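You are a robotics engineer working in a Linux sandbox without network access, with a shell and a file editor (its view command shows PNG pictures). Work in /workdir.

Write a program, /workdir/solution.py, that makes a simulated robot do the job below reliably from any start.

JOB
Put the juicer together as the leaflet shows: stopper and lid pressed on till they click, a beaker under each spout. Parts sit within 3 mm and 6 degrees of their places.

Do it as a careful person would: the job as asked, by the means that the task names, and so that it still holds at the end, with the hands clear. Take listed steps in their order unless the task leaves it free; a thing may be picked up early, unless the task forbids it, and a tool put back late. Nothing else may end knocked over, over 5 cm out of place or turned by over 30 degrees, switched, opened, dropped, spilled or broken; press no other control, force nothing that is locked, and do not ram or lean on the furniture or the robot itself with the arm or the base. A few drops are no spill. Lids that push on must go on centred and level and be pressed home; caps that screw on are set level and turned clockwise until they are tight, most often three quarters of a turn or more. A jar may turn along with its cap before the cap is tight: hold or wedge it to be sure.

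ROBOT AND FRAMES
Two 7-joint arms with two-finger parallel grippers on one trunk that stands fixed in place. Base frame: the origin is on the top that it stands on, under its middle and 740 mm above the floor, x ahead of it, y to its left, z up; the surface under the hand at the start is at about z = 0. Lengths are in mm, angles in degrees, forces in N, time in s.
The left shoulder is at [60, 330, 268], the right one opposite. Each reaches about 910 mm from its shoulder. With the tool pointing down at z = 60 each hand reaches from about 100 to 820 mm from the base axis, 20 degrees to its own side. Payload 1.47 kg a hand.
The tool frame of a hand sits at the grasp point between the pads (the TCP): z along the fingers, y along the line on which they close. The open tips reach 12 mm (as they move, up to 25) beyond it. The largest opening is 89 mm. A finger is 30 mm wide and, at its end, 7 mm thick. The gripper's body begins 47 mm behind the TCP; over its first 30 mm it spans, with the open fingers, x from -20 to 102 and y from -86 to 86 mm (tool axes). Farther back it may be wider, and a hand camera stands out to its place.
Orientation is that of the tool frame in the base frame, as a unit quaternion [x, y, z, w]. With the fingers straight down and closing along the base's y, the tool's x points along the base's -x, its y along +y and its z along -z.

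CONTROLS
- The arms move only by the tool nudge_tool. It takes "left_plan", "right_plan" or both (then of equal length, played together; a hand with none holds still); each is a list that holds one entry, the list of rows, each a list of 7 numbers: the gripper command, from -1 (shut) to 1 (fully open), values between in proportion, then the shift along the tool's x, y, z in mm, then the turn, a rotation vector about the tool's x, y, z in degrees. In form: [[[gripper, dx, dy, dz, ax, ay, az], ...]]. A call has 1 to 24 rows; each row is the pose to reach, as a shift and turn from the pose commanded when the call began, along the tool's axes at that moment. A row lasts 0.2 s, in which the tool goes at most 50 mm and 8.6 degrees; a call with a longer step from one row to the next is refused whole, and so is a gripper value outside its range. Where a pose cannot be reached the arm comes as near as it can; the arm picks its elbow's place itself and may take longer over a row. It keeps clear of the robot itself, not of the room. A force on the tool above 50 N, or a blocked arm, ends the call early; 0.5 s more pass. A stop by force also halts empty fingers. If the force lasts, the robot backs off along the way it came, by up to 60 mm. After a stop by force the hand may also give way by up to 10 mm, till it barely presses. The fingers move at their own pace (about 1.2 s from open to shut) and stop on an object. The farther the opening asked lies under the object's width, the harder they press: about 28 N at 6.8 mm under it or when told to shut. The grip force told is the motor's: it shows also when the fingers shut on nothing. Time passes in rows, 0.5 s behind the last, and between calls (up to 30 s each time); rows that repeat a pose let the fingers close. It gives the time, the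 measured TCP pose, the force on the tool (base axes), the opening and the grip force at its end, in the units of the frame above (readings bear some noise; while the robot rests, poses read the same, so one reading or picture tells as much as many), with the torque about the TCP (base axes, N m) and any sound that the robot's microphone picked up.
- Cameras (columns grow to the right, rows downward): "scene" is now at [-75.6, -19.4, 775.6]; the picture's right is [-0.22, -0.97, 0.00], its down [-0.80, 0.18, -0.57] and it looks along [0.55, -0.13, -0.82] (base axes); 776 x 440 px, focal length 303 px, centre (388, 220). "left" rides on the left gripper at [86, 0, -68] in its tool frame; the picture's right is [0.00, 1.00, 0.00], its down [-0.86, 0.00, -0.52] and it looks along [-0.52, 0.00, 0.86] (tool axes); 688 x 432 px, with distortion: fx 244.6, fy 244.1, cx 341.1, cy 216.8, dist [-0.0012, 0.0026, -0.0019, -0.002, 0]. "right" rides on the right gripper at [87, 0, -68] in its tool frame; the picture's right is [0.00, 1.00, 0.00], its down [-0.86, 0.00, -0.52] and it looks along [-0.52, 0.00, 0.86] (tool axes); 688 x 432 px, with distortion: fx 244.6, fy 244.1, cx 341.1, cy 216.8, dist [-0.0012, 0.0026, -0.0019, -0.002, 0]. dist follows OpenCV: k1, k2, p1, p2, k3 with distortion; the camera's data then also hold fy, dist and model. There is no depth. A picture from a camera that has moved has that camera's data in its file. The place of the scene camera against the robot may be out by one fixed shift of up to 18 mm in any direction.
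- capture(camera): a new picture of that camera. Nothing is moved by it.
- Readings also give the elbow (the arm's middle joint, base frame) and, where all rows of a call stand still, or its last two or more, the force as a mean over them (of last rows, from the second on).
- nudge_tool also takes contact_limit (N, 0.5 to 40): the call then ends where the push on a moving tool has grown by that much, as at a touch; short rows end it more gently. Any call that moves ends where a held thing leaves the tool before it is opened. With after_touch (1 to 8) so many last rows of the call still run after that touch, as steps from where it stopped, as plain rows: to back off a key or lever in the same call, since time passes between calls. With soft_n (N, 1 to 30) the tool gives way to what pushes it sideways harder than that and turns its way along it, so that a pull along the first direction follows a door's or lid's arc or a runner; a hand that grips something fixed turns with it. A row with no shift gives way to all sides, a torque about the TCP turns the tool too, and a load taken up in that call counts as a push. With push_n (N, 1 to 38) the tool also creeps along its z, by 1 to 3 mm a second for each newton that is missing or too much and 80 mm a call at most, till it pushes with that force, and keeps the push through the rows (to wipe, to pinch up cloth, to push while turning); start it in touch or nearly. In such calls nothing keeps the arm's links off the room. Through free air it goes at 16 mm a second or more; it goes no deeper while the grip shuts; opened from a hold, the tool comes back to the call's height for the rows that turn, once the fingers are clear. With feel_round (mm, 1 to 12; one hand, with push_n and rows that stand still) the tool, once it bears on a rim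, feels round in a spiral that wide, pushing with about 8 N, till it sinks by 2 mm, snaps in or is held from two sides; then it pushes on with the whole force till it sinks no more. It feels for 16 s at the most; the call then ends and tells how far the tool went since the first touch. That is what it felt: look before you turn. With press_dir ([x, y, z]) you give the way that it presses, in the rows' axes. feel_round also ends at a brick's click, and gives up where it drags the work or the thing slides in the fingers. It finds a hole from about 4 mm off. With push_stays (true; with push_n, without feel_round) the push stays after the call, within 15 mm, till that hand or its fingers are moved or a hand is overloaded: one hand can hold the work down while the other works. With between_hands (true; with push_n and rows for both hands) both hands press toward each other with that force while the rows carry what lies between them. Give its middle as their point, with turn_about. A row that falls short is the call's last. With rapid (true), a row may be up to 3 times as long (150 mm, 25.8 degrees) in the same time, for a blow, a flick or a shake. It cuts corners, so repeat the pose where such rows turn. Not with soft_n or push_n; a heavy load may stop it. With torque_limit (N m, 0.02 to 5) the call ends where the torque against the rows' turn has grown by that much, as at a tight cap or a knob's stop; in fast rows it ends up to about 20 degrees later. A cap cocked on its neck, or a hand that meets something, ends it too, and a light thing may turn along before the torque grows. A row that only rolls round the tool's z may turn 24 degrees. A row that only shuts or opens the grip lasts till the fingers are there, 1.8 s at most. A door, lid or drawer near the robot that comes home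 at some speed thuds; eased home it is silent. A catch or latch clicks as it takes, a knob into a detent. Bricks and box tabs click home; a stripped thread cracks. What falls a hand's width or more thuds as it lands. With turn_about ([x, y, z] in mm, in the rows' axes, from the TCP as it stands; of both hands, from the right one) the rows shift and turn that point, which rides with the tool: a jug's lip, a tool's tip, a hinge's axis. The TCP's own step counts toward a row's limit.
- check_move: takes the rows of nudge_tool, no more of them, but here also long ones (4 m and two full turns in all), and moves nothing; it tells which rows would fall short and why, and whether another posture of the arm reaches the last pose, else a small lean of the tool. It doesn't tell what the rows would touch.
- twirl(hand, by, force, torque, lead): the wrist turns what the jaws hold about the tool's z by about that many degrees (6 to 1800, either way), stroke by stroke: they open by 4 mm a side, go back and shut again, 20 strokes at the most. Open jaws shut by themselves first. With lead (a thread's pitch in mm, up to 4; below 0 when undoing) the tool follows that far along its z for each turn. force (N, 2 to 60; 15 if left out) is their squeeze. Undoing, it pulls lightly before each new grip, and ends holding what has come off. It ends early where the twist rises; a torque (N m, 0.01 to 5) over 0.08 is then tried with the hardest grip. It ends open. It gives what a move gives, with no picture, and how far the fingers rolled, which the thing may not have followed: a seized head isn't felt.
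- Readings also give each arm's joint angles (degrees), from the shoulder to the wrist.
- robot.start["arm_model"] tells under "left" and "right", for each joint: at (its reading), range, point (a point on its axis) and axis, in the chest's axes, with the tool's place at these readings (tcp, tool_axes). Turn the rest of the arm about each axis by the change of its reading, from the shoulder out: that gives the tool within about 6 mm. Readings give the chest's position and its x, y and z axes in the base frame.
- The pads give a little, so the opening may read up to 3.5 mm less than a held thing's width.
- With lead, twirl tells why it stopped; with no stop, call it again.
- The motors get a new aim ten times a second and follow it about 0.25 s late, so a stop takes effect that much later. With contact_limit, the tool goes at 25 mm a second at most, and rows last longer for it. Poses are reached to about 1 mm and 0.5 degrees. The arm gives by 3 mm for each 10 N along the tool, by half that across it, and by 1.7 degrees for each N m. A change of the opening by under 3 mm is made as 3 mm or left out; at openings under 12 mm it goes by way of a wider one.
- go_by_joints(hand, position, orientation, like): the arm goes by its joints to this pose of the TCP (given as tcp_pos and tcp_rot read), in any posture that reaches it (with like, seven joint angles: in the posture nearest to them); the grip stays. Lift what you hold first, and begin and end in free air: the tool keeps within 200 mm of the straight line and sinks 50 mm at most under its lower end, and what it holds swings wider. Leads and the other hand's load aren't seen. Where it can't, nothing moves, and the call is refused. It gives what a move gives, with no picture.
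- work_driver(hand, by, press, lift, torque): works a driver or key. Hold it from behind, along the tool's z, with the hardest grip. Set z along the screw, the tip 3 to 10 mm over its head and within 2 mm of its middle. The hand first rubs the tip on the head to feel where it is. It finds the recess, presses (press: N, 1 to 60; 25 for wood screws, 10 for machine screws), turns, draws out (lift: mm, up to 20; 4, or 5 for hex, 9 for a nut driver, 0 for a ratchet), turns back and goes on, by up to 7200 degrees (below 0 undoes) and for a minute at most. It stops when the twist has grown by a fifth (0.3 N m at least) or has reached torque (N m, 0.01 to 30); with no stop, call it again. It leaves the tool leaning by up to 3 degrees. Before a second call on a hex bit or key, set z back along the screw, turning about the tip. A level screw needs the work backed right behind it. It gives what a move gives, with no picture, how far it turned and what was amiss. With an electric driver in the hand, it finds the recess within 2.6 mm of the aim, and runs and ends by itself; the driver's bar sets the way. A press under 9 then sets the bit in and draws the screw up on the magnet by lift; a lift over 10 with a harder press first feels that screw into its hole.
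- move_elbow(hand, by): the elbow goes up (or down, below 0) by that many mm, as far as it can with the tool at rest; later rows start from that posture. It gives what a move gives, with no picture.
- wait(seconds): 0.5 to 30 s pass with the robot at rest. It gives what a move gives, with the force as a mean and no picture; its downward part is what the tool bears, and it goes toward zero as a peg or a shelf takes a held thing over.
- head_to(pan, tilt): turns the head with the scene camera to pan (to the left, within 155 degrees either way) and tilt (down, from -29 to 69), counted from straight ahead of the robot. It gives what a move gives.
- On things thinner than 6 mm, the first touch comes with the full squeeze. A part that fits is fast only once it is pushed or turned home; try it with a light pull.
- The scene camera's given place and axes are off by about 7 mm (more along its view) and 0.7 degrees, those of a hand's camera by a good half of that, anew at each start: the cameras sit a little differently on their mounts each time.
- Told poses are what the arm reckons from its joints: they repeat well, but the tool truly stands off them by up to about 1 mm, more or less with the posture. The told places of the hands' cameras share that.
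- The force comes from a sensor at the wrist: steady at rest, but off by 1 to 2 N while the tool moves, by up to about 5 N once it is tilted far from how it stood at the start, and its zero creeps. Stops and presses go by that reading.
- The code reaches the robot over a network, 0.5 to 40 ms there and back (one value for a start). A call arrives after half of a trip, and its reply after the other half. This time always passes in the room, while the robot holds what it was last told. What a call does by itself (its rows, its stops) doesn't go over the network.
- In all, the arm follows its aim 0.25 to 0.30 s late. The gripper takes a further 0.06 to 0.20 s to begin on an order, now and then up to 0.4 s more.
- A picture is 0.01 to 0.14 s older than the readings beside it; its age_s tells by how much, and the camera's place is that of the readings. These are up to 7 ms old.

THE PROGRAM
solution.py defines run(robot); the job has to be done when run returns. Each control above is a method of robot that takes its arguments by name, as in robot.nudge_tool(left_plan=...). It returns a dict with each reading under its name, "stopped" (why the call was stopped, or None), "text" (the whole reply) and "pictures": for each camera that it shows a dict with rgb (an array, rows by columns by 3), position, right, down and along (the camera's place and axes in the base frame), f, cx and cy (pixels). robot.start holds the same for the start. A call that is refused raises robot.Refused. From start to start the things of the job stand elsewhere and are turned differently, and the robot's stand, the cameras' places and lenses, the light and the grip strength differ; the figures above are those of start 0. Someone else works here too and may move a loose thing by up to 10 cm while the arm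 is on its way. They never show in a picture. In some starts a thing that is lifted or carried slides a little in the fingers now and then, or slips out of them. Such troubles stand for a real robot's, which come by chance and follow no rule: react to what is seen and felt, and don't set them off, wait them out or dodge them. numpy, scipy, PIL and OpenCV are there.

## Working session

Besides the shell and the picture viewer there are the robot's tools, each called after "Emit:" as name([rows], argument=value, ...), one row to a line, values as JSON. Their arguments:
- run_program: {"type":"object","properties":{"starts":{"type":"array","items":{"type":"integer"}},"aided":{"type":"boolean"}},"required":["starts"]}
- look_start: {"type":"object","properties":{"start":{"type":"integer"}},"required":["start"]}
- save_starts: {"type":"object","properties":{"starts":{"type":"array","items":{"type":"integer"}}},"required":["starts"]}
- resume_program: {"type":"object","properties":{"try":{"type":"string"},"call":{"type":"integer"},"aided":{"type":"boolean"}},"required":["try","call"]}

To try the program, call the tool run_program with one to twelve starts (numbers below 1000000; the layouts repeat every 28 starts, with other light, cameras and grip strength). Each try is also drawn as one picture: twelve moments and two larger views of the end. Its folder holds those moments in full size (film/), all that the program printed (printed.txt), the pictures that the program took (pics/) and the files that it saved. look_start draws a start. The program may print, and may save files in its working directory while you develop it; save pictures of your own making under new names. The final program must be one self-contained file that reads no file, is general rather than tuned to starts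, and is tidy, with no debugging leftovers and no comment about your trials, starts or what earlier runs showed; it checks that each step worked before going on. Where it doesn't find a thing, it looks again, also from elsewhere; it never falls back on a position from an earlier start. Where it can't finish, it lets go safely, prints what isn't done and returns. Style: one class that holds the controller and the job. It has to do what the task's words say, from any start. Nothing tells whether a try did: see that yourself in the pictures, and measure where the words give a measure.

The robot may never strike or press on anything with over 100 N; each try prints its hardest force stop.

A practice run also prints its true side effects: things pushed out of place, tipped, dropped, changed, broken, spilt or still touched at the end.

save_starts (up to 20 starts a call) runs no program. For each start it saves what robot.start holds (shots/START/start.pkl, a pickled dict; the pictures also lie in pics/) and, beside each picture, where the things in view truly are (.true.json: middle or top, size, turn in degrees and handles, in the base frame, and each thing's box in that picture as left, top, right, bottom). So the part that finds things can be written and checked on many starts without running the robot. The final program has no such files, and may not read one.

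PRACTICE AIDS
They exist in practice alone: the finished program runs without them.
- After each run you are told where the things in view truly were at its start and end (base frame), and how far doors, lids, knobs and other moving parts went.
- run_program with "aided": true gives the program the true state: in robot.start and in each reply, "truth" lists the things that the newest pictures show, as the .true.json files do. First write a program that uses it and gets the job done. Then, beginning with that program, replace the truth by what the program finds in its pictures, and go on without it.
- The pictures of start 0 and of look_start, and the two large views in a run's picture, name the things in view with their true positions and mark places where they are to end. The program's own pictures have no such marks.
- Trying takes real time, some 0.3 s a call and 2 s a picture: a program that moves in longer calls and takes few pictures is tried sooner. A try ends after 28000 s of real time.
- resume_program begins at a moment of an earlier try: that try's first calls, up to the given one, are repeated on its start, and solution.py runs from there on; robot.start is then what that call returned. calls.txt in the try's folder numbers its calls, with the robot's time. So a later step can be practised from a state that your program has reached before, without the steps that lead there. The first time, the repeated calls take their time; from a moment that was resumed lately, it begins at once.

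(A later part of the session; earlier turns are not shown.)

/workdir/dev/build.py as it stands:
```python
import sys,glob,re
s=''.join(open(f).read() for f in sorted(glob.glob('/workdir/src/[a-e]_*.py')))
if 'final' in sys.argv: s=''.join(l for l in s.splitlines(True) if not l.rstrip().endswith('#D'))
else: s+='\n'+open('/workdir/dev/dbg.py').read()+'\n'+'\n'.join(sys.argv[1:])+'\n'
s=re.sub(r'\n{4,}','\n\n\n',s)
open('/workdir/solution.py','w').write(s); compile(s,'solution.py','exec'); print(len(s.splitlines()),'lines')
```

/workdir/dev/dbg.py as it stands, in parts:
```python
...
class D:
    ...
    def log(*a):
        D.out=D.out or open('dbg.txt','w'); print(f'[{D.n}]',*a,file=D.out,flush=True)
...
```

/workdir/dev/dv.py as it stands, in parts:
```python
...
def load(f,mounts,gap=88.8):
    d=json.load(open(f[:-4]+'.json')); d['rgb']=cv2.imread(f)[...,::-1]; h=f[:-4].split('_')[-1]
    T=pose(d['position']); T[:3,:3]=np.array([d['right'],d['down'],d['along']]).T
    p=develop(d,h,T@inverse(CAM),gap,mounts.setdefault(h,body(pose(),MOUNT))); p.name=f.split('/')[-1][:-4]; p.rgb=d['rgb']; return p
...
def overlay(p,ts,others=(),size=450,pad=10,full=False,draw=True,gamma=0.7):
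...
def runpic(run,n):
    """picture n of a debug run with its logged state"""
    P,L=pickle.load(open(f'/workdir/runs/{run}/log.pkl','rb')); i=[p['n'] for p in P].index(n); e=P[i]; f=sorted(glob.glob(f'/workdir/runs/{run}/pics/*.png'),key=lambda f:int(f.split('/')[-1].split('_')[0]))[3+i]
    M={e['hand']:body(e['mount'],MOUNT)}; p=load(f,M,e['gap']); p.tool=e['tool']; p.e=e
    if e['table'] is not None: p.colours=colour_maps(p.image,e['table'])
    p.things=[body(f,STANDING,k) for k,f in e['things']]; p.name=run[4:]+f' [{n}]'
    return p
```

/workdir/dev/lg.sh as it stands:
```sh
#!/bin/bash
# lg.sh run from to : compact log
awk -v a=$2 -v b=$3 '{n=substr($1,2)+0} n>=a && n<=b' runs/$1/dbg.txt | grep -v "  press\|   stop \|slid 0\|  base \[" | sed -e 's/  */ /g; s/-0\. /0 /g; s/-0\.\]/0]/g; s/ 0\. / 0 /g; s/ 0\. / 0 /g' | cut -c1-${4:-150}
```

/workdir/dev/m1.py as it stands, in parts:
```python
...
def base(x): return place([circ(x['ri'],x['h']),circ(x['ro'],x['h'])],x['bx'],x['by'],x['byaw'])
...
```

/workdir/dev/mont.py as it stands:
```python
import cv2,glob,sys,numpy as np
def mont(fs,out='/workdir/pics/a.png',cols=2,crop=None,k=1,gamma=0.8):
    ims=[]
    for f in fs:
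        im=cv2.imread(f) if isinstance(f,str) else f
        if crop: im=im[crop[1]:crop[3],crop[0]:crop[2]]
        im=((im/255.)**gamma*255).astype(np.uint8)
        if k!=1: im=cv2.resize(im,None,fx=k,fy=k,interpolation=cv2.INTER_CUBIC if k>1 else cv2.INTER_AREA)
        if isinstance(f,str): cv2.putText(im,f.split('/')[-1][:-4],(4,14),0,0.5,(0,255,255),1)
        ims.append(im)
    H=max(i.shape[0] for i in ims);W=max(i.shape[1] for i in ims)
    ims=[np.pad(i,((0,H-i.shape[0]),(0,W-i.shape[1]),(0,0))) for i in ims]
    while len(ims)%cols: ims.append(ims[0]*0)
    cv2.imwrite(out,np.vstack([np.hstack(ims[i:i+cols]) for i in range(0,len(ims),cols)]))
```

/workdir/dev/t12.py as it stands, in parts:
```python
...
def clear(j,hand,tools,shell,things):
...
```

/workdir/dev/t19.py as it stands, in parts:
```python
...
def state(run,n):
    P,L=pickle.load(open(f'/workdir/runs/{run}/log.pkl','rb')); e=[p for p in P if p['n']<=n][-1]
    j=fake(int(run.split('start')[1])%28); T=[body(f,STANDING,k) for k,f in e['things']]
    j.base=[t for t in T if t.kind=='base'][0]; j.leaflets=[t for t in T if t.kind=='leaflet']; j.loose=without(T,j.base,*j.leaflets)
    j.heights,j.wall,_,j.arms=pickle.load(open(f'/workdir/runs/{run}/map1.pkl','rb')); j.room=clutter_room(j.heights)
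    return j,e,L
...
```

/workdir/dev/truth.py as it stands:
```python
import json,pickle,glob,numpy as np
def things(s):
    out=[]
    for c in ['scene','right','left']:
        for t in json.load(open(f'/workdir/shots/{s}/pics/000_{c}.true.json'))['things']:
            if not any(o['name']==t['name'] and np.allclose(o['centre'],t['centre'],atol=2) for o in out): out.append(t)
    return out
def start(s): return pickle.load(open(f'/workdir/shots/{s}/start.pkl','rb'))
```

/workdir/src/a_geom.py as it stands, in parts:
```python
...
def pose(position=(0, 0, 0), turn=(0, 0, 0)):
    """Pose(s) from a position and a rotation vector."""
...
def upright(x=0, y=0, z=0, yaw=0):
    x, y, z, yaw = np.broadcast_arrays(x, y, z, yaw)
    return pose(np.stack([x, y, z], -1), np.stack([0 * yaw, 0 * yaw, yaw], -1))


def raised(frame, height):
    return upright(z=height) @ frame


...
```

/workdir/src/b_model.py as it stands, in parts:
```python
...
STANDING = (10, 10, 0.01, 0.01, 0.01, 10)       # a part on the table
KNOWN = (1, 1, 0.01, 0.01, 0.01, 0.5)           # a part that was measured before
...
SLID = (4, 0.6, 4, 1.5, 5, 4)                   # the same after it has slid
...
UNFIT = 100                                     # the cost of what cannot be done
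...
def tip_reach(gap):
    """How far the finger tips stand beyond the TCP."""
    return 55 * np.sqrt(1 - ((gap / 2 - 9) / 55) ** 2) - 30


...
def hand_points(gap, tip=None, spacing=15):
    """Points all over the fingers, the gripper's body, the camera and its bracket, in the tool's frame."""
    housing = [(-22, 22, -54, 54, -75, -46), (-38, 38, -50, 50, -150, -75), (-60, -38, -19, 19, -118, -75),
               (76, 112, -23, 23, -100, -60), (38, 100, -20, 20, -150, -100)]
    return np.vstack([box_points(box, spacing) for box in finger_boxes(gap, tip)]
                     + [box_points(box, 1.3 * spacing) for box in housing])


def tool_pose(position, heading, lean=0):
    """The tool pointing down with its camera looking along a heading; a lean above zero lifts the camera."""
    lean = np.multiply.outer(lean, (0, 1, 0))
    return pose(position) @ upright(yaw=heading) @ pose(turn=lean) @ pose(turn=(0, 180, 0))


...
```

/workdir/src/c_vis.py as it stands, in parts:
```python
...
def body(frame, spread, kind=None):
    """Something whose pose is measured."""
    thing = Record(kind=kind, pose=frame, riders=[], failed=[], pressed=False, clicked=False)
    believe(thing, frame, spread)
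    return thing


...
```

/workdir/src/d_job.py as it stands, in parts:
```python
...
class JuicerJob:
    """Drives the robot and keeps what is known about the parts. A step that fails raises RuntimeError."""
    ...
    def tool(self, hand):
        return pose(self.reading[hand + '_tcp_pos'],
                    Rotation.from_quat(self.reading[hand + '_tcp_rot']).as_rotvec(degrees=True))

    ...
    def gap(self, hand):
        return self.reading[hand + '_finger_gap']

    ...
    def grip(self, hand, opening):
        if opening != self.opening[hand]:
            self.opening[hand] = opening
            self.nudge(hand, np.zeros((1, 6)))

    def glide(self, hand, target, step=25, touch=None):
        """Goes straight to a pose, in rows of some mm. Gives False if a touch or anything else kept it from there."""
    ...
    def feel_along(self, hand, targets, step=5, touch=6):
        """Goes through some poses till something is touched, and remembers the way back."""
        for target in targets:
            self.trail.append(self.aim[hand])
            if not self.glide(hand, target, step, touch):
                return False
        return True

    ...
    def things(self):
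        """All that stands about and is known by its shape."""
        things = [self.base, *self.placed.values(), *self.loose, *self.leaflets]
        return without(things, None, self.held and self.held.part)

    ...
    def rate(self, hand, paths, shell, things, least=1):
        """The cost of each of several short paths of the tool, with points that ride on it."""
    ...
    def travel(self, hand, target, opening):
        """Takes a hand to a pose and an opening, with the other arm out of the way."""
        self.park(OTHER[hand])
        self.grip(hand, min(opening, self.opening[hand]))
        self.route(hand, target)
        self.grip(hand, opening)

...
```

View /workdir/pics/a.png

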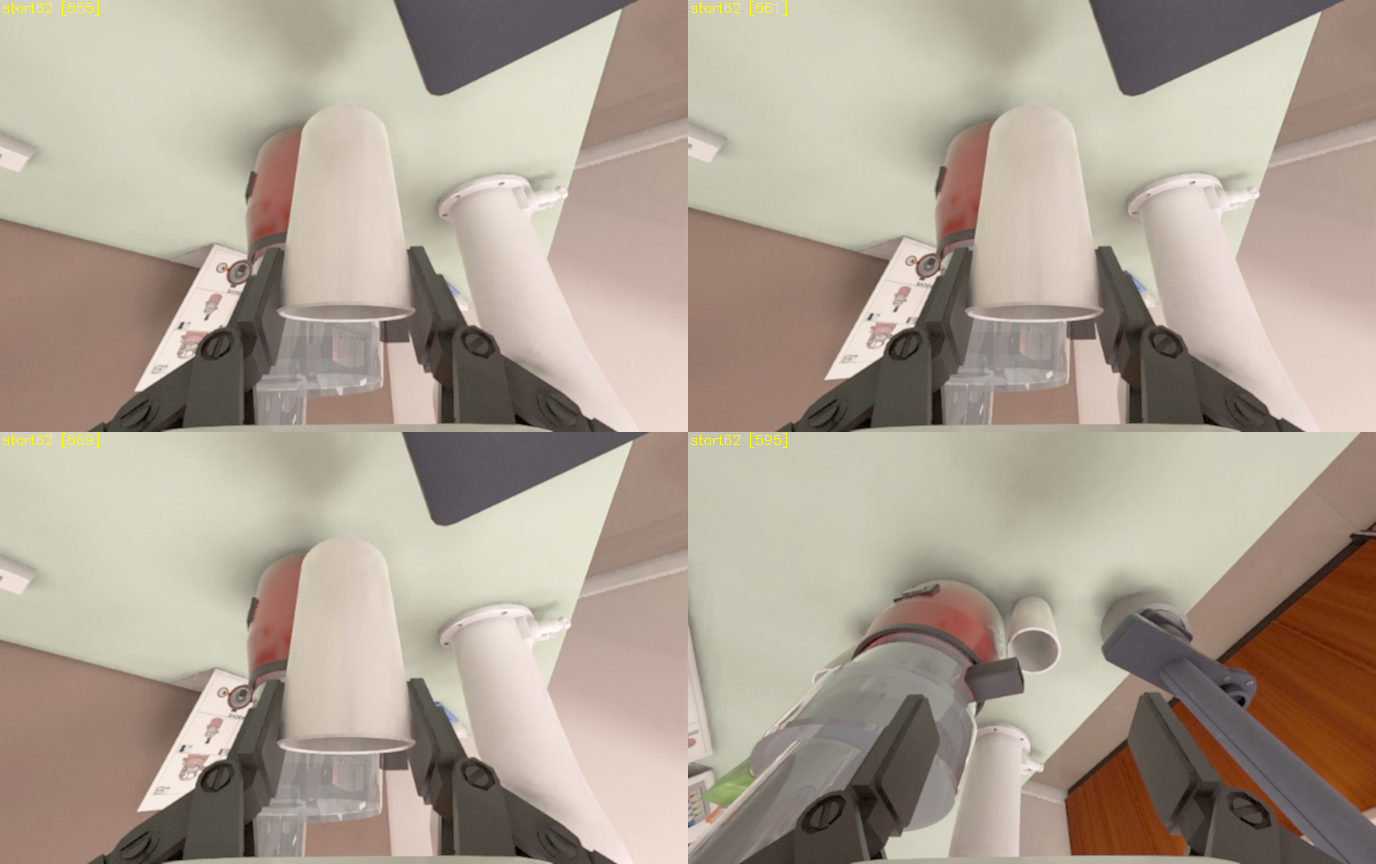

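```bash
cd /workdir; for r in 78 83; do echo == $r; dev/lg.sh 016_start$r 31 420 | grep -v "track b\|built in\|carry\|track lid" | sed -n '/done bowl/,/no hand/p' | head -48; done
```

```text
== 78
[72] == done bowl clock 145.2 real 357 cpu 44
[72] plan stopper taking [ 15.1 217.2] setting [ 3. 312.]
[72] -> right 18.1 lean -15 True
[76] track stopper r [76] fit 0.87 w 118 [-0.6 0.2 0 0 0 0 ]
[79] track stopper r [79] fit 0.00 w 0 [ 0 0 0 0 0 0.]
[87] held stopper gap 20.7 steady 0.21 [ 0.3 0.1 0.6 0.1 0 0 ]
[87] held stopper gap 20.7 SLID 0.45 [ 3.2 0.1 -0.7 2.5 -2.2 -7.3]
[87] held stopper gap 20.7 SLID 0.62 [ 12.7 -0.4 -17. 3. -51.7 -9. ]
[91] held stopper gap 20.7 steady 0.53 [-0.2 0 0 0 0 0 ]
[91] held stopper gap 20.7 SLID 0.62 [ 0.1 -0.4 -12. -0.3 1.4 5.5]
[93] held stopper gap 20.7 steady 0.54 [ 0.3 0 0.1 0 0 0 ]
[93] held stopper gap 20.7 SLID 0.59 [ 0 0.6 4.9 -0.4 1. 0.4]
[95] held stopper gap 20.7 steady 0.58 [ 0 -0.1 0 0 -0.1 0 ]
[99] set stopper aside (0, 0) short [-0.2 0.3 -6.2] [0.5, -0.4, -0.9]
[103] held stopper gap 21.7 steady 0.54 [-0.3 -0.1 0 0 -0.1 0 ]
[107] held stopper gap 21.7 steady 0.46 [-0.1 0.1 0 0 -0.1 0 ]
[107] held stopper gap 21.7 SLID 0.61 [-0.2 1. 1.9 -1.8 -3.1 -8.5]
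[111] held stopper gap 21.7 steady 0.58 [0 0.1 0 0 0 0 ]
[115] set stopper aside (0, 0) short [ 0.1 0.4 -6.3] [0.5, -0.9, -0.8]
[119] held stopper gap 21.7 steady 0.53 [-0.1 0 0 0 0 0 ]
[119] held stopper gap 21.7 SLID 0.58 [-0.1 -0.2 -0.9 0.7 0.6 2.2]
[123] held stopper gap 21.7 steady 0.55 [-0.2 -0.1 0 0 0 0 ]
[123] held stopper gap 21.7 SLID 0.60 [ 0.4 -0.5 -5.3 -1.7 1.2 -1.7]
[125] held stopper gap 21.7 steady 0.60 [ 0.1 -0.1 0.1 0 0.1 0 ]
[130] set stopper aside (1.5, 0) short [-0.2 0.3 -6.2] [0.7, -0.6, -0.9]
[135] held stopper gap 21.7 steady 0.55 [ 0.2 0 0.1 0 0 0 ]
[139] held stopper gap 21.7 steady 0.59 [-0.1 -0.1 0 0 0 0 ]
[139] held stopper gap 21.7 SLID 0.63 [ 0.7 1. -4.7 -1.7 6.1 5.3]
[143] held stopper gap 21.7 steady 0.48 [-0.2 0 0 0 0 0 ]
[143] held stopper gap 21.7 SLID 0.60 [-4.5 0.7 2.1 -0.3 -5.1 -7.1]
[147] held stopper gap 21.7 steady 0.48 [ 0.7 0.1 0.1 0 0.1 0 ]
[147] held stopper gap 21.7 SLID 0.61 [ 2.5 0.2 -5.4 0.8 -3.6 -6.8]
[149] held stopper gap 21.7 steady 0.48 [0.4 0 0 0.1 0 0 ]
[149] held stopper gap 21.7 SLID 0.52 [ 3.7 0.3 1. 1.3 -2.6 -7.3]
[149] held stopper gap 21.7 SLID 0.59 [ 3.1 0 -0.4 -0.2 17. -3.9]
[153] held stopper gap 21.7 steady 0.35 [-0.5 -0.1 -0.2 0 0 0 ]
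[153] held stopper gap 21.7 SLID 0.54 [ 0.3 0.9 -4.5 -1.4 -3.4 -6.3]
[155] held stopper gap 21.7 steady 0.48 [ 0 0 0 -0.1 0 0 ]
[155] held stopper gap 21.7 SLID 0.55 [-0.3 -0.2 2.3 -1.9 0.7 7.4]
[157] held stopper gap 21.7 steady 0.47 [-0.2 0.1 0 -0.1 0.1 0 ]
[157] held stopper gap 21.7 SLID 0.52 [-0.1 0.2 1.1 0.7 -1.8 1.1]
[162] set stopper aside (-1.5, 0) short [ 0 0.2 -6.4] [0.4, -0.6, -0.7]
[167] held stopper gap 21.7 steady 0.52 [-0.3 0.1 -0.1 0 0.1 0 ]
[171] held stopper gap 21.7 steady 0.52 [-0.4 0.1 -0.1 0 0 0 ]
[171] held stopper gap 21.7 SLID 0.63 [-0.4 -0.2 -2.8 -0.1 1.9 -6.3]
[173] held stopper gap 21.7 steady 0.56 [-0.1 0.1 0 0 0 0 ]
[173] held stopper gap 21.7 SLID 0.60 [ 0 -0.1 -0.7 -0.2 -1.2 5.9]
[175] held stopper gap 21.7 steady 0.54 [ 0.1 0.1 0.1 0 0.1 0 ]
== 83
[62] == done bowl clock 124.6 real 339 cpu 41
[62] plan stopper taking [5.3 6.6] setting [3. 3.3]
[62] -> right 8.3 lean -15 True
[65] track stopper r [65] fit 0.82 w 166 [-0.2 -0.5 0 0 0 0 ]
[68] track stopper r [68] fit 0.75 w 216 [ 0.3 0.1 0 0 0 0 ]
[76] held stopper gap 20.7 steady 0.44 [ 0.2 0 0 0 0 0 ]
[76] held stopper gap 20.7 SLID 0.54 [ 4.6 0.1 -2.4 -0.1 -3.1 -6.6]
[79] held stopper gap 20.7 steady 0.48 [ 0.1 -0.1 0 0 -0.1 0 ]
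[79] held stopper gap 20.7 SLID 0.66 [ 2.6 -0.3 -11.4 -1. -47. 13.5]
[83] held stopper gap 20.7 steady 0.55 [ 0.1 0.1 0 0 0 0 ]
[83] held stopper gap 20.7 SLID 0.73 [ 4. -0.3 -6.2 -1.1 -4.5 0.9]
[85] held stopper gap 20.7 steady 0.65 [ 0.1 0.1 0 0 0 0 ]
[85] held stopper gap 20.7 SLID 0.73 [-0.3 0.1 -2.9 -0.2 0.5 -1.4]
[89] set stopper aside (0, 0) short [ 0.2 -0.1 -5.5] [0.0, 0.1, 0.5]
[93] held stopper gap 21.4 steady 0.71 [-0.2 -0.1 -0.1 0 -0.1 0 ]
[97] held stopper gap 21.4 steady 0.73 [ 0.1 -0.3 -0.1 0 0 0 ]
[97] held stopper gap 21.4 SLID 0.79 [-0.2 -0.1 4.7 -1. -0.5 0.5]
[99] held stopper gap 21.4 steady 0.73 [-0.1 0 0 0 0 0 ]
[103] set stopper aside (0, 0) short [ 0.1 -0.2 -5.4] [0.0, -0.4, 0.5]
[107] held stopper gap 21.4 steady 0.71 [ 0.3 -0.1 0 0 0 0 ]
[111] held stopper gap 21.4 steady 0.64 [ 0.1 -0.1 -0.1 0 0 0 ]
[116] set stopper aside (1.5, 0) short [0 -0.1 -5.8] [0.1, -0.5, 0.0]
[121] held stopper gap 21.4 steady 0.62 [ 0.1 -0.1 -0.1 0 0 0 ]
[125] held stopper gap 21.4 steady 0.62 [ 0.1 -0.1 0 0 -0.1 0 ]
[130] set stopper aside (-1.5, 0) short [ 0.1 0.4 -5.9] [0.2, -0.5, 0.1]
[135] held stopper gap 21.4 steady 0.60 [ 0.2 -0.1 0 0 0 0 ]
[139] held stopper gap 21.4 steady 0.56 [-0.2 -0.1 0 0 0 0 ]
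[139] held stopper gap 21.4 SLID 0.64 [-3.2 1.9 -4.3 -0.9 -3.9 -4.5]
[141] held stopper gap 21.4 steady 0.50 [ 0 0 0 0 0 0.]
[141] held stopper gap 21.4 SLID 0.65 [ 2.5 -0.1 -3.7 -0.4 3.5 6.3]
[143] held stopper gap 21.4 steady 0.56 [-0.2 -0.1 0 0 0 0 ]
[143] held stopper gap 21.4 SLID 0.68 [-0.5 0.9 -4. 0.9 0.3 1.9]
[145] held stopper gap 21.4 steady 0.63 [ 0.1 -0.2 0 0 0 0 ]
[150] set stopper aside (0, 1.5) short [-0.3 0.5 -5.2] [-0.1, -0.1, 0.4]
[155] held stopper gap 21.4 steady 0.56 [ 0.2 0.1 -0.1 -0.1 0 0 ]
[155] held stopper gap 21.4 SLID 0.63 [-0.4 0.6 -3.4 -0.1 1. 0.1]
[159] held stopper gap 21.4 steady 0.45 [ 0.2 -0.3 0 0 0.1 0 ]
[159] held stopper gap 21.4 SLID 0.56 [ 1.2 -0.5 -0.5 -0.3 -0.7 -0.5]
[164] set stopper aside (0, -1.5) short [ 0 0.2 -6.5] [-0.1, -0.4, 0.4]
[168] TROUBLE the stopper does not go into its place
[169] held stopper gap 21.4 steady 0.51 [ 0 -0.2 0 0 0 0 ]
[173] held stopper gap 21.4 steady 0.45 [-0.3 -0.1 0 0 0 0 ]
[173] held stopper gap 21.4 SLID 0.54 [-3.5 0.1 9.3 0.2 -1.6 -5. ]
[175] held stopper gap 21.4 steady 0.57 [0 0.1 0 0 0 0 ]
[179] set stopper aside (0, 0) short [ 0.1 0.2 -6. ] [-0.2, -0.6, 0.5]
[183] held stopper gap 21.4 steady 0.49 [-0.1 0.1 0 0 0 0 ]
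[187] held stopper gap 21.4 steady 0.57 [ 0.2 0 0 0 0 0 ]
[187] held stopper gap 21.4 SLID 0.64 [ 3.9 1.4 -7.7 0.3 -3.2 4.8]
```

```bash
cd /workdir/dev; cat > t20.py <<'E'
from dv import *
def heldpic(run,n,size=330,pad=60):
    p=runpic(run,n); k,pl,pinch=p.e['held']; t=body(p.tool@pl,STANDING,k)
    im=overlay(p,[t],[],size,pad)
    return im
if __name__=='__main__':
    mont([heldpic('016_start'+a.split(':')[0],int(a.split(':')[1])) for a in sys.argv[1:]],cols=4,gamma=1)
E
for r in 63 69 76 60 80; do grep -m3 "held stopper" ../runs/016_start$r/dbg.txt | cut -c1-100; done; python3 t20.py 78:87 78:103 83:76 83:79 83:93 $(for r in 63 69 76 60 80 81 56; do echo $r:$(grep -m1 "held stopper" ../runs/016_start$r/dbg.txt | cut -d] -f1 | tr -d '['); done)
```

```text
[74] held stopper gap 20.8 steady 0.61 [ 0.3  0.1  1.   0.   0.2 -0. ]
[74] held stopper gap 20.8 SLID 0.66 [ 0.5  1.4  1.1 -0.3  1.1 -1.8]
[75] held stopper gap 20.8 steady 0.65 [ 0.  -0.1  0.  -0.   0.1  0. ]
[80] held stopper gap 20.9 steady 0.33 [ 0.1 -0.1  0.1 -0.  -0.   0. ]
[80] held stopper gap 20.9 SLID 0.61 [ 4.8 -1.3 -3.5 -0.4  1.9  0.6]
[84] held stopper gap 20.9 steady 0.40 [ 0.1  0.2  0.  -0.  -0.1 -0. ]
[82] held stopper gap 20.8 steady 0.38 [-0.   0.2  0.1  0.   0.   0. ]
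[82] held stopper gap 20.8 SLID 0.52 [ 2.6  1.4 -2.3  0.4  2.7 -1.4]
[82] held stopper gap 20.8 SLID 0.79 [-10.1   1.2   8.2  -1.4 -38.4  -4.6]
[75] held stopper gap 20.8 steady 0.62 [ 0.2 -0.2  0.3  0.   0.  -0. ]
[75] held stopper gap 20.8 SLID 0.74 [ 2.2 -0.7 -0.7 -0.2 -0.3 -0.5]
[79] held stopper gap 20.8 steady 0.73 [-0.1 -0.1 -0.5 -0.   0.2 -0. ]
[74] held stopper gap 20.8 steady 0.65 [ 0.4 -0.1  0.3 -0.   0.1 -0. ]
[74] held stopper gap 20.8 slid 0.64 [ 0.7  0.   0.2 -0.3  0.3  0.7]
[78] held stopper gap 20.8 steady 0.63 [-0.  -0.1 -0.3 -0.  -0.   0. ]
```

View /workdir/pics/a.png

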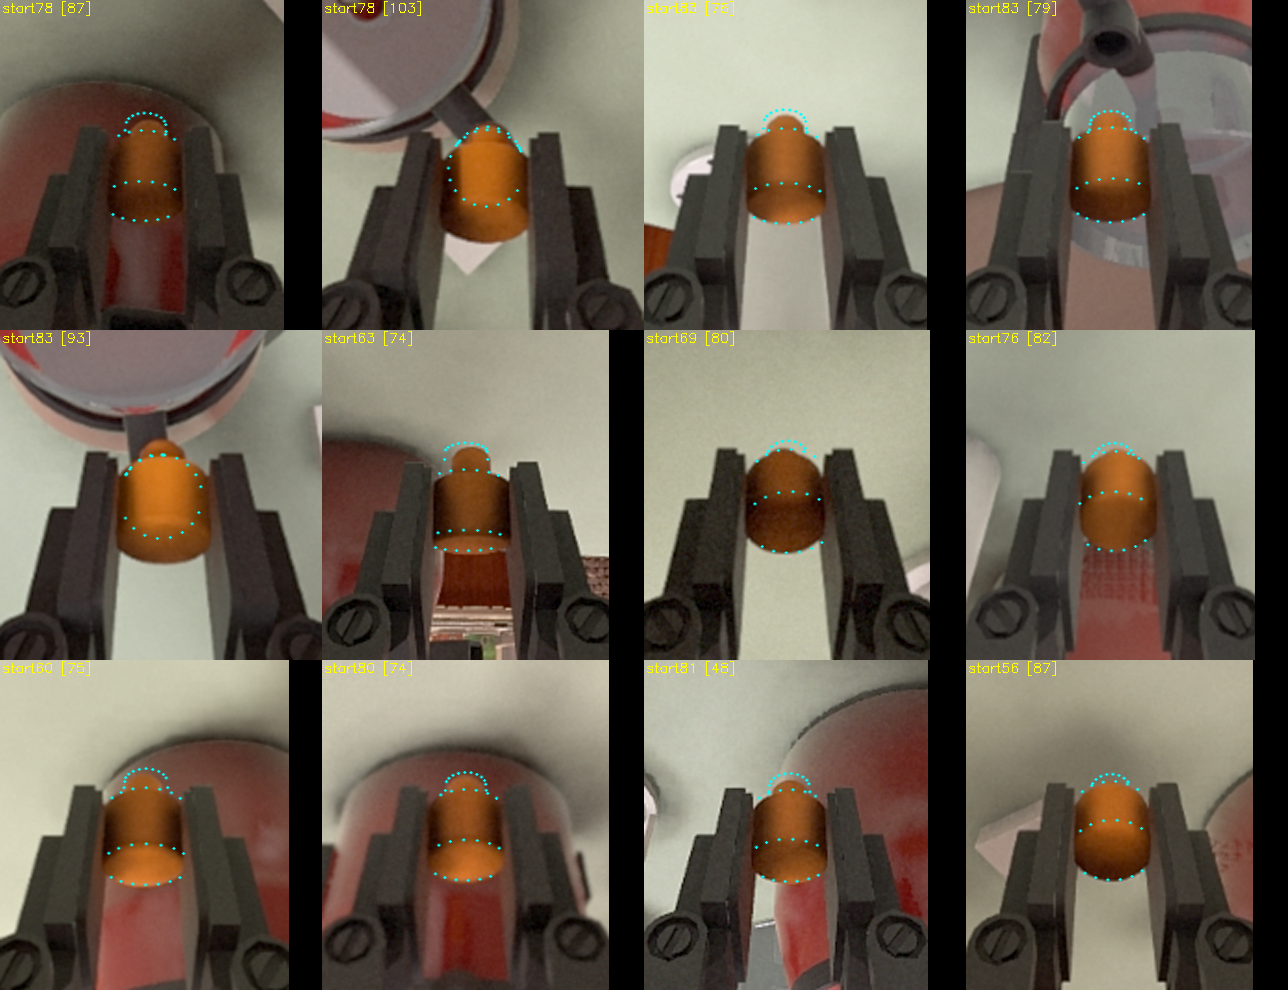

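```bash
cd /workdir; echo == 59; dev/lg.sh 016_start59 0 999 170| sed -n '/done strainer/,$p' | uniq -f1 | head -24; echo == 63; dev/lg.sh 016_start63 0 999 170| sed -n '/done pusher/,$p' | grep -v "held\|track base" | head -32; echo == 76;  dev/lg.sh 016_start76 0 999 170| grep -B6 -A3 "TROUBLE the right" | cut -c1-150
```

```text
== 59
[164] == done strainer clock 242.5 real 521 cpu 51
[164] plan auger taking [4. 9.] setting [0. 0.]
[164] -> right 8.0 lean 30 True
[167] track auger r [167] fit 0.95 w 306 [ 0.2 0.4 0 0 0 0 ]
[170] track auger r [170] fit 0.04 w 311 [-4.1 4. 0 0 0 0 ]
[172] recognise auger 0.89@[-39.5 102.6 49. ]t0 0.20@[-100.6 -63.9 49. ]t0 0.28@[ 1.2 10. 49. ]t0 0.08@[-55.7 -57.7 49. ]t0
[172] plan auger taking [228.6 248.6] setting [0. 0.]
[172] -> right 232.6 lean 30 True
[172] TROUBLE no hand can bring the auger to its place
[176] route left 460.2 1 2
[180] REFUSED it found no way there; nothing moved
[188] TROUBLE the left arm cannot go there: it found no way there; nothing moved
[188] REFUSED it found no way there; nothing moved
[196] TROUBLE the left arm cannot go there: it found no way there; nothing moved
[196] REFUSED it found no way there; nothing moved
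[204] TROUBLE the left arm cannot go there: it found no way there; nothing moved
[204] REFUSED it found no way there; nothing moved
[212] TROUBLE the left arm cannot go there: it found no way there; nothing moved
[212] REFUSED it found no way there; nothing moved
[220] TROUBLE the left arm cannot go there: it found no way there; nothing moved
[220] REFUSED it found no way there; nothing moved
[228] TROUBLE the left arm cannot go there: it found no way there; nothing moved
[228] REFUSED it found no way there; nothing moved
[236] TROUBLE the left arm cannot go there: it found no way there; nothing moved
== 63
[463] == done pusher clock 626.2 real 1174 cpu 76
[463] plan beaker taking [0. 2.2] setting [211.6 309.4]
[463] push starts [(16, 214), (17, 13), (18, 2), (18, 216), (19, 17), (20, 3)]
[463] -> right 3.6 lean -30 False
[467] track beaker r [467] fit 0.78 w 600 [-0.5 0.6 0 0 0 0 ]
[470] track beaker r [470] fit 0.80 w 519 [ 0.7 0.4 0 0 0 0 ]
[478] carry beaker 1.7 turn 150 [21.9 5.9 44.9] [21.9 5.9 44.9]
[487] set beaker aside (0, 0) short [0.4 0.2 1. ] [-0.4, -0.2, 0.0]
[500] track beaker r [496] fit 0.87 w 428 [-0.2 -1.2 0 0 0 0 ]
[500] track beaker r [500] fit 0.83 w 331 [-0.5 -0.6 0 0 0 0 ]
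[500] sits beaker 2 [ 11.1 -72.2 0 ] tilt 0.0 turn 24.2
[500] push right 9.4 [-52.1 -51.2]
[506] track beaker r [506] fit 0.62 w 379 [-1. 0.1 0 0 0 0 ]
[510] LANDED right [ 2.7 2. 0.5 0.2 -0.2 0.4] [ 19.4 -20.5 -2.7 172. -20.1 66.2 -13.2] None
[511] LANDED right [ 1.8 2.5 -0.3 0 0 0.1] [ 23.7 -3.9 1.2 156.4 -13.7 66.3 -9.9] None
[513] LANDED right [ 2.7 2.1 0.2 0 0 0.1] [ 24. -17.8 1.8 152.8 -11.7 83.5 -13.8] None
[521] track beaker r [517] fit 0.60 w 302 [-4.4 3.1 0 0 0 0 ]
[521] track beaker r [521] fit 0.55 w 280 [-0.3 -0.3 0 0 0 0 ]
[521] sits beaker 2 [-3. -4.3 0 ] tilt 0.0 turn 98.8
[521] push right 104.4 [-5.3 -0.1]
[521] plan beaker taking [213.8 227.9] setting [211.6 309.4]
[521] push starts [(16, 214), (17, 13), (18, 216), (18, 2), (19, 17), (20, 3)]
[521] -> right 216.0 lean -45 False
[521] TROUBLE no hand can bring the beaker to its place
[533] recognise beaker 0.14@[ 111.2 -330.4 50. ]t0 0.13@[ 23.9 -303.3 50. ]t0 0.10@[ 55.5 -397.8 50. ]t0 0.00@[ 109.1 -712.9 27.1]t88 0.27@[ 129.2 -395. 27.1]t88 0.36@[-2
[564] recognise holder 0.19@[ 76.3 -302.7 8. ]t0 0.09@[ 26.4 -332.7 8. ]t0
[564] survey wall 745 {'right': array([ 0.1, 3.7, -1.9, 0.2, 0 , 0.3]), 'left': array([-3.4, 1.8, -1.6, -0.1, 0 , 0.2])}
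[564] beaker 0.65@[ 300.9 -1026.4 50. ]t0 0.0 next [0.21, 0.11, 0.14, 0.11, 0.17, 0.21]
[564] beaker 0.52@[ 49.3 -423.4 27.1]t88 88.5 next [0.21, 0.11, 0.14, 0.11, 0.17, 0.21]
[564] leaflet [547. 294.5] 0.0
[564] leaflet [ 546.9 -220.5] -2.8
[564] plan beaker taking [217.2 306.6] setting [211.6 309.4]
== 76
[368] carry beaker 3.0 turn 270 [-10.4 54. 6. ] [0 0 40.]
[368] REFUSED it found no way there; nothing moved
[369] REFUSED it found no way there; nothing moved
[370] REFUSED it found no way there; nothing moved
[372] REFUSED it found no way there; nothing moved
[374] REFUSED it found no way there; nothing moved
[375] TROUBLE the right arm cannot go there: it found no way there; nothing moved
[376] held beaker gap 55.6 steady 0.83 [ 0.3 0.4 -0.1 0.3 0.2 0 ]
[376] carry beaker 0.0 turn 30 [ 0 0 40.] [ 0 0 40.]
[378] held beaker gap 55.6 steady 0.87 [0 0 -0.4 0.1 0.2 0 ]
```

```bash
cd /workdir; for r in 60 64 81; do echo == $r; dev/lg.sh 016_start$r 0 999 130| sed -n '/done stopper/,/done auger/p' | grep -v "track b\|carry\|plan \|->" | grep -B2 -A2 "TROUBLE\|thud\|STOPPED" | head -38; done
```

```text
== 60
[103] track cage r [103] fit 0.74 w 2035 [-0.7 0 0 0 0 -0.4]
[106] track cage r [106] fit 0.73 w 2202 [ 0.2 0.3 0 0 0 -0.6]
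[111] TROUBLE the fingers did not close on the cage
[124] recognise cage 0.77@[187.5 34.5 35.5]t0
[127] track cage r [127] fit 0.75 w 1989 [0.1 0.1 0 0 0 0.1]
[130] track cage r [130] fit 0.70 w 2074 [ 0 -0.1 0 0 0 -0.3]
[138] TROUBLE the cage slipped out of the fingers
[139] STOPPED go_by_joints stopped (right hand): the held thing left the tool; the commanded pose is now the measured one [200.1 8
[139] LANDED right [-11.9 92.4 -74.3 -0.2 0.1 44.8] [ 64.1 -2.6 7.2 128.8 0.3 53.9 86.2] [ 64.6 -23.1 0 135.9 0 67.2 124.6]
[139] TROUBLE the right arm did not get there: stopped (right hand): the held thing left the tool; the commanded pose is now the m
[146] recognise cage 0.72@[202.2 82. 35.5]t0
[150] track cage r [150] fit 0.64 w 2009 [ 0.1 0.2 0 0 0 -0.5]
[153] track cage r [153] fit 0.67 w 2123 [ 0 -0.2 0 0 0 -0.3]
[161] held cage gap 6.4 steady 0.73 [-0.3 -0.9 0.3 0 -0.1 -0.1]
[163] STOPPED go_by_joints stopped (right hand): the held thing left the tool; the commanded pose is now the measured one [307.6 -
[163] heard thud
[163] LANDED right [-22.9 58.9 -14.4 0.7 -0.1 -2.6] [ 49.1 -18.6 0.5 126.8 0.6 71.3 -17.4] [ 40.8 -23.5 0 128.4 0.1 75.2 -28.5]
[163] TROUBLE the right arm did not get there: stopped (right hand): the held thing left the tool; the commanded pose is now the m
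[170] recognise cage 0.71@[297.5 39.9 35.5]t0 0.09@[553.9 18.3 35.5]t0 0.10@[550.4 107.8 35.5]t0 0.11@[554.7 -19.2 35.5]t0
[173] track cage r [173] fit 0.76 w 2034 [ 0.6 0 0 0 0 0.2]
== 64
[116] held cage gap 5.9 SLID 0.85 [ 1.5 -0.3 -4.1 1.4 -1.3 -1. ]
[118] held cage gap 5.9 steady 0.85 [ 0.1 0 0 0.1 0 0.1]
[122] STOPPED nudge_tool stopped in row 2 (right hand): the held thing left the tool; the commanded pose is now the measured one [
[122] TROUBLE the cage slipped out of the fingers
[135] recognise cage 0.09@[ 55.4 339.8 35.5]t0 0.09@[296.5 160.8 35.5]t0 0.05@[ 72.1 288.6 35.5]t0 0.03@[100.9 373.4 35.5]t0 0.09@
[136] track cage r [136] fit 0.82 w 1640 [ 0 -0.4 -0.1 -0.2 -0.1 -0.5]
--
[145] track strainer l [145] fit 0.59 w 1019 [-0.1 0.1 0 0 0 0 ]
[153] held strainer gap 6.4 steady 0.91 [ 1.3 -0.5 0.7 0.7 0.3 0 ]
[153] TROUBLE the strainer cannot be set down there as it sits in the fingers
[154] held strainer gap 6.4 steady 0.92 [-0.2 -0.1 -0.2 0 0.1 0 ]
[156] held strainer gap 6.4 steady 0.92 [0 0.2 0.1 -0.1 0 0 ]
--
[211] held auger gap 17.9 steady 0.71 [-0.1 0 1.5 0 0.5 0 ]
[211] held auger gap 17.9 SLID 0.75 [-0.3 -0.1 1.7 0.1 0.5 3.5]
[211] TROUBLE the auger cannot be set down there as it sits in the fingers
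[212] held auger gap 17.9 steady 0.76 [-0.3 -0.1 0 -0.1 0 0 ]
[213] held auger gap 17.9 steady 0.74 [ 0.1 0.1 -0.3 0 -0.1 0 ]
== 81
[163] track strainer r [163] fit 0.60 w 1050 [ 0.1 0.1 0 0 0 0 ]
[171] held strainer gap 6.1 steady 0.91 [ 0.9 0.1 0.3 0 0 0 ]
[172] STOPPED go_by_joints stopped (right hand): the held thing left the tool; the commanded pose is now the measured one [361.4 2
[172] heard thud
[172] LANDED right [ 13.3 198.5 -171.7 0.5 0.1 -64.9] [ 58.8 27.8 2.3 75.7 -1.1 76.1 103. ] [49.2 -4.4 0 89.5 0 94.9 26.2]
[172] TROUBLE the right arm did not get there: stopped (right hand): the held thing left the tool; the commanded pose is now the m
[183] recognise strainer 0.06@[269.9 473.8 42.5]t0 0.08@[396. 224.7 42.5]t0 0.05@[462.5 206.5 42.5]t0 0.09@[416.3 247. 42.5]t0 0.0
[187] LANDED right [ 0.7 3. -0.7 0.1 0.2 0.5] [ -7. 21. -7.3 73. 20.6 96.9 -115.4] [ -6.6 20.8 -8.2 73.3 20.9 96.7 -115.4]
```

```bash
cd /workdir
cat > dev/exp_drag.py <<'E'
def run(robot):
    j=JuicerJob(robot)
    def truth(r):
        t=[t for t in r['truth'] if t['name']=='juicer base']
        return t[0] if t else None
    t=truth(robot.start); print(t)
    j.base=body(upright(*t['centre'][:2],0,t['yaw'])@upright(0,-5.4),KNOWN,'base')
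    def show(tag):
        r=robot.capture(camera='scene'); t=truth(r); rd=j.reading
        print(tag,'tcp',j.tool('right')[:3,3],'F',rd['right_contact_force'],'T',rd['right_ft_torque'],'gap',j.gap('right'),t and (t['centre'],t['yaw'],t['tilt']))
    for lift,move in ((0,(-30,0)),(4,(0,-30)),(8,(30,20))):
        tools=j.base.pose@tool_pose((0,0,123+tip_reach(13)),np.array([60,90,120,150,180,-150,-120,-90,-60]))
        paths=upright(z=np.array([0,50,110]))@tools[:,None]
        c=j.rate('right',paths,hand_points(30),j.things()); print(c)
        T=tools[c.argmin()]
        j.travel('right',raised(T,110),30)
        j.feel_along('right',[raised(T,30),T]); j.grip('right',0); show('gripped')
        if lift: j.glide('right',raised(T,lift),2); show('lifted')
        for s in (0.25,0.5,0.75,1):
            j.glide('right',upright(move[0]*s,move[1]*s,lift)@T,2); show(f'drag {s}')
        j.glide('right',upright(*move,0)@T,2); j.grip('right',30); show('open')
        j.trail.clear(); j.glide('right',upright(*move,110)@T)
        t=truth(robot.capture(camera='scene')) or t; print(t)
        j.base.pose=upright(*t['centre'][:2],0,t['yaw'])@upright(0,-5.4)
E
python3 dev/build.py "$(cat dev/exp_drag.py)"; python3 - <<'E'
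import pickle,numpy as np
np.set_printoptions(precision=1,suppress=True)
for run,n in (('016_start60',163),('016_start81',172),('016_start60',139)):
    P,L=pickle.load(open(f'/workdir/runs/{run}/log.pkl','rb'))
    i=[l[0] for l in L].index(n); print(L[i-1][4],L[i][4])
E
```

```text
1878 lines
[ 74.3  -4.1   3.  122.1   0.4  62.1  14.7] [ 49.1 -18.6   0.5 126.8   0.6  71.3 -17.4]
[ 64.1  37.2  -0.5  71.1   0.4  72.  123.8] [ 58.8  27.8   2.3  75.7  -1.1  76.1 103. ]
[ 64.   -2.7   7.2 128.9   0.3  53.9  86.2] [ 64.1  -2.6   7.2 128.8   0.3  53.9  86.2]
```

Emit:
run_program(starts=[24], aided=true)

```text
start 24: the program ran to its end; ended at 75 s after 66 calls; force stops 0; side effects: none; picture: runs/017_start24/film.png
truly, at the start (base frame, mm): juicer base middle [346.0, -233.0, 99.0], turned 12.0 degrees; juicer bowl middle [374.0, -617.0, 31.0], turned 108.0 degrees; wiper cage middle [154.0, -110.0, 36.0], turned -42.0 degrees; strainer middle [427.0, -27.0, 43.0], turned -157.0 degrees; auger middle [126.0, 137.0, 49.0], turned 78.0 degrees; pusher middle [331.0, 154.0, 39.0], turned -136.0 degrees; beaker middle [428.0, 175.0, 50.0], turned 78.0 degrees; beaker middle [306.0, -415.0, 50.0], turned -33.0 degrees; spout stopper middle [495.0, -206.0, 13.0], turned -113.0 degrees; juicer lid middle [581.0, -558.0, 58.0], turned 92.0 degrees; leaflet middle [626.0, 75.0, 133.0], turned -90.0 degrees; empty kale pouch middle [428.0, 270.0, 60.0], turned 0.0 degrees; stopper holder middle [483.0, -390.0, 8.0], turned -90.0 degrees; empty carrot pouch middle [293.0, 270.0, 60.0], turned 0.0 degrees; empty carrot pouch middle [428.0, 355.0, 60.0], turned 0.0 degrees
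truly, at the end (base frame, mm): juicer base middle [349.0, -254.0, 99.0], turned 10.0 degrees; juicer bowl middle [374.0, -617.0, 31.0], turned 108.0 degrees; wiper cage middle [154.0, -110.0, 36.0], turned -42.0 degrees; strainer middle [427.0, -27.0, 43.0], turned -157.0 degrees; auger middle [126.0, 137.0, 49.0], turned 78.0 degrees; pusher middle [331.0, 154.0, 39.0], turned -136.0 degrees; beaker middle [428.0, 175.0, 50.0], turned 78.0 degrees; beaker middle [306.0, -415.0, 50.0], turned -33.0 degrees; spout stopper middle [495.0, -206.0, 13.0], turned -113.0 degrees; juicer lid middle [581.0, -558.0, 58.0], turned 92.0 degrees; stopper holder middle [483.0, -390.0, 8.0], turned -90.0 degrees; leaflet middle [626.0, 75.0, 133.0], turned -90.0 degrees; blue bridge middle [240.0, 595.0, 5.0], turned -90.0 degrees; filling stand middle [357.0, 595.0, 71.0], turned -90.0 degrees
 -4.7, -1.9] T [-0.23, -0.69, -0.05] gap 13.6 ([330.0, -233.0, 101.0], 10.0, 3)
drag 1 tcp [ 322.7 -237.8  150.1] F [11.8, -1.3, -1.0] T [-0.19, -0.53, 0.01] gap 13.6 ([323.0, -232.0, 101.0], 10.0, 3)
open tcp [ 324.1 -237.3  149.3] F [0.1, -0.4, 0.0] T [0.07, 0.02, -0.01] gap 30.4 ([328.0, -232.0, 99.0], 10.0, 0)
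{'name': 'juicer base', 'centre': [328.0, -232.0, 99.0], 'size': [148.0, 166.0, 198.0], 'yaw': 10.0, 'tilt': 0, 'foot_top_z': [0.0, 198.0]}
[691. 691. 691. 691. 691. 691. 691. 691. 691.]
gripped tcp [ 329.3 -237.3  147.8] F [2.4, -1.2, -0.2] T [0.01, 0.02, -0.03] gap 13.6 ([328.0, -232.0, 99.0], 10.0, 0)
lifted tcp [ 329.2 -237.3  147.8] F [5.8, 1.3, -9.1] T [0.04, -0.11, -0.01] gap 13.6 ([328.0, -232.0, 99.0], 10.0, 0)
drag 0.25 tcp [ 329.7 -242.6  149.3] F [4.8, 8.0, -6.4] T [0.26, -0.02, -0.05] gap 13.6 ([329.0, -236.0, 101.0], 8.0, 2)
drag 0.5 tcp [ 330.  -249.6  151.6] F [4.9, 8.5, -3.5] T [0.37, -0.09, -0.07] gap 13.2 ([330.0, -241.0, 103.0], 7.0, 4)
drag 0.75 tcp [ 331.3 -256.7  153.2] F [5.6, 9.7, -1.6] T [0.39, -0.04, -0.11] gap 13.6 ([332.0, -247.0, 105.0], 3.0, 6)
drag 1 tcp [ 332.2 -264.   154.8] F [6.7, 9.6, 1.2] T [0.44, 0.07, -0.12] gap 13.6 ([333.0, -253.0, 107.0], 0.0, 8)
open tcp [ 334.6 -262.1  153.5] F [0.0, -0.1, -0.2] T [0.0, 0.0, -0.01] gap 30.4 ([338.0, -240.0, 99.0], -1.0, 0)
{'name': 'juicer base', 'centre': [338.0, -240.0, 99.0], 'size': [148.0, 166.0, 198.0], 'yaw': -1.0, 'tilt': 0, 'foot_top_z': [0.0, 198.0]}
[691. 691. 691. 691. 691. 691. 691. 691. 691.]
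gripped tcp [ 338.2 -245.9  148.1] F [2.3, -1.9, -0.1] T [0.02, 0.04, -0.02] gap 13.6 ([338.0, -240.0, 99.0], -1.0, 0)
lifted tcp [ 336.5 -245.9  148.7] F [4.9, 0.7, -14.0] T [-0.05, -0.2, -0.04] gap 13.6 ([337.0, -241.0, 100.0], -1.0, 1)
drag 0.25 tcp [ 340.3 -243.6  149.3] F [-6.0, -6.6, -5.9] T [-0.14, 0.14, -0.01] gap 13.6 ([339.0, -239.0, 100.0], -2.0, 1)
drag 0.5 tcp [ 347.7 -238.   153.6] F [-10.8, -7.9, 3.6] T [-0.12, 0.46, 0.07] gap 13.6 ([345.0, -234.0, 104.0], -2.0, 5)
drag 0.75 tcp [ 355.8 -233.   156.1] F [-12.4, -7.3, 8.9] T [0.0, 0.65, 0.07] gap 13.6 ([351.0, -232.0, 107.0], 0.0, 9)
drag 1 tcp [ 364.5 -228.   158.1] F [-10.8, -7.6, 11.2] T [0.0, 0.75, 0.03] gap 13.6 ([358.0, -229.0, 110.0], 4.0, 12)
open tcp [ 364.9 -231.2  156. ] F [-0.3, 0.2, 0.0] T [-0.04, -0.05, -0.01] gap 30.4 ([350.0, -254.0, 99.0], 10.0, 0)
{'name': 'juicer base', 'centre': [349.0, -254.0, 99.0], 'size': [148.0, 166.0, 198.0], 'yaw': 10.0, 'tilt': 0, 'foot_top_z': [0.0, 198.0]}
```

```bash
cd /workdir; python3 - <<'E'
import glob,re,collections
for f in sorted(glob.glob('runs/016_*/dbg.txt')):
    o=[]
    for l in open(f):
        m=re.search(r'set (\w+) aside .* short \[(.*?)\]',l)
        if m: o.append(f"{m[1][:3]}{float(m[2].split()[2]):.0f}")
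        if 'TROUBLE' in l: o.append('!')
        if 'press_on' in l: o.append('P'+l.split()[-1])
    print(f[14:16],' '.join(o)[:230])
print()
for f in sorted(glob.glob('runs/016_*/dbg.txt')):
    o=[]
    for l in open(f):
        m=re.search(r'\[(\d+)\] held (\w+) gap \S+ SLID (\S+) \[(.*?)\]',l)
        if m and m[2]!='stopper':
            v=list(map(float,m[4].split()))
            if max(map(abs,v))>3.5: o.append(f"{m[2][:3]}{m[1]}:{m[3]}({v[0]:.0f},{v[1]:.0f},{v[2]:.0f}|{v[3]:.0f},{v[4]:.0f},{v[5]:.0f})")
    print(f[14:16],' '.join(o))
E
```

```text
56 bow0 sto5 cag0 str-0 aug1 lid3 P0.0 pus-2 ! ! ! ! ! ! ! !
59 bow0 sto5 cag1 str-0 ! ! ! ! ! ! ! !
60 bow0 sto7 ! ! ! ! cag0 str5 aug1 lid2 P0.4 pus-0 bea0 bea-0
62 bow-0 sto3 cag1 str0 aug0 lid14 lid14 lid15 lid18 lid16 lid22 ! lid2 lid21 lid22 lid22 lid22 lid21 lid21 ! lid2 lid7 P0.9 pus0 bea1 bea1 bea31 bea30 bea32 bea1 bea1
63 bow2 ! sto-0 ! sto1 ! sto1 ! sto2 sto8 sto8 sto10 sto7 cag1 str0 aug3 lid18 lid0 P0.5 pus57 pus58 pus-0 bea1 ! ! ! !
64 bow1 sto3 ! ! str1 str1 ! aug1 lid7 P0.5 pus5 bea4 bea4 bea4 bea1 ! ! ! ! !
69 bow-0 ! P-0.4 cag0 str-2 aug2 lid8 P2.3 pus1 bea-1 bea-0
76 bow0 ! ! sto6 cag0 str-0 aug0 lid2 P0.9 pus0 ! bea-0 bea0
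78 bow-0 sto-6 sto-6 sto-6 sto-6 sto-6 sto-6 ! sto-6 sto-6 sto-6 sto-6 sto-6 sto-6 sto-6 sto-6 sto-6 sto-6 sto-6 sto-6 ! ! ! ! ! ! !
80 bow1 sto4 cag0 str-0 aug2 lid2 P0.3 pus-0 bea1 bea0
81 sto-3 bow4 sto5 cag0 ! str4 str-0 aug0 lid13 lid15 lid20 lid6 P0.6 pus-2 bea1 bea0
83 bow-0 sto-6 sto-5 sto-6 sto-6 sto-5 sto-6 ! sto-6 sto-6 sto-5 sto-6 sto-5 ! ! ! ! ! ! !

56 pus309:0.63(2,-1,-2|0,-3,5)
59 
60 str214:0.92(-3,-0,-2|0,-0,5) aug240:0.82(-0,0,1|-0,0,6) aug243:0.78(-1,-0,-9|-0,-0,2) bea332:0.88(6,0,2|-1,4,0) bea335:0.92(-5,-0,-2|1,-4,1)
62 lid197:0.68(-1,1,1|1,-2,-4) lid301:0.73(2,0,-1|0,-1,9)
63 lid375:0.73(-0,-0,0|-0,-2,5) lid386:0.71(-2,-1,1|2,-1,-7) pus428:0.69(0,-0,0|2,-0,-6) pus433:0.58(1,1,-1|0,1,-4) pus449:0.70(-0,0,0|1,4,-2) bea481:0.86(-1,1,-0|-0,0,4)
64 bow45:0.67(2,0,-6|-0,0,2) cag116:0.85(2,-0,-4|1,-1,-1) bea338:0.84(5,-0,1|0,4,-5) bea373:0.85(4,0,2|-0,4,-3) bea406:0.80(-3,-1,2|0,-1,7) bea410:0.82(6,1,1|-0,5,0)
69 pus263:0.77(1,0,-0|0,0,4) bea352:0.85(3,-0,-1|-0,2,-4)
76 pus323:0.70(4,0,-2|-0,2,3)
78 
80 bea307:0.87(5,1,2|-0,6,-0) bea309:0.78(-4,-1,-3|1,-6,3)
81 str201:0.90(-4,-0,-0|3,-1,-4)
83 bow51:0.78(-2,0,-6|-0,-0,-2)
```

```bash
cd /workdir/dev; cat > t21.py <<'E'
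from dv import *
def heldpic(run,n,size=440,pad=15):
    p=runpic(run,n); k,pl,pinch=p.e['held']; t=body(p.tool@pl,STANDING,k)
    return overlay(p,[t],[],size,pad)
def first(r,k): return int([l for l in open(f'/workdir/runs/016_start{r}/dbg.txt') if f'held {k}' in l][0].split(']')[0][1:])
mont([heldpic(f'016_start{r}',first(r,k)) for r,k in ((62,'lid'),(63,'lid'),(81,'lid'),(60,'auger'),(76,'pusher'),(80,'beaker'))],cols=3,gamma=1)
E
python3 t21.py
```

```text
(no output)
```

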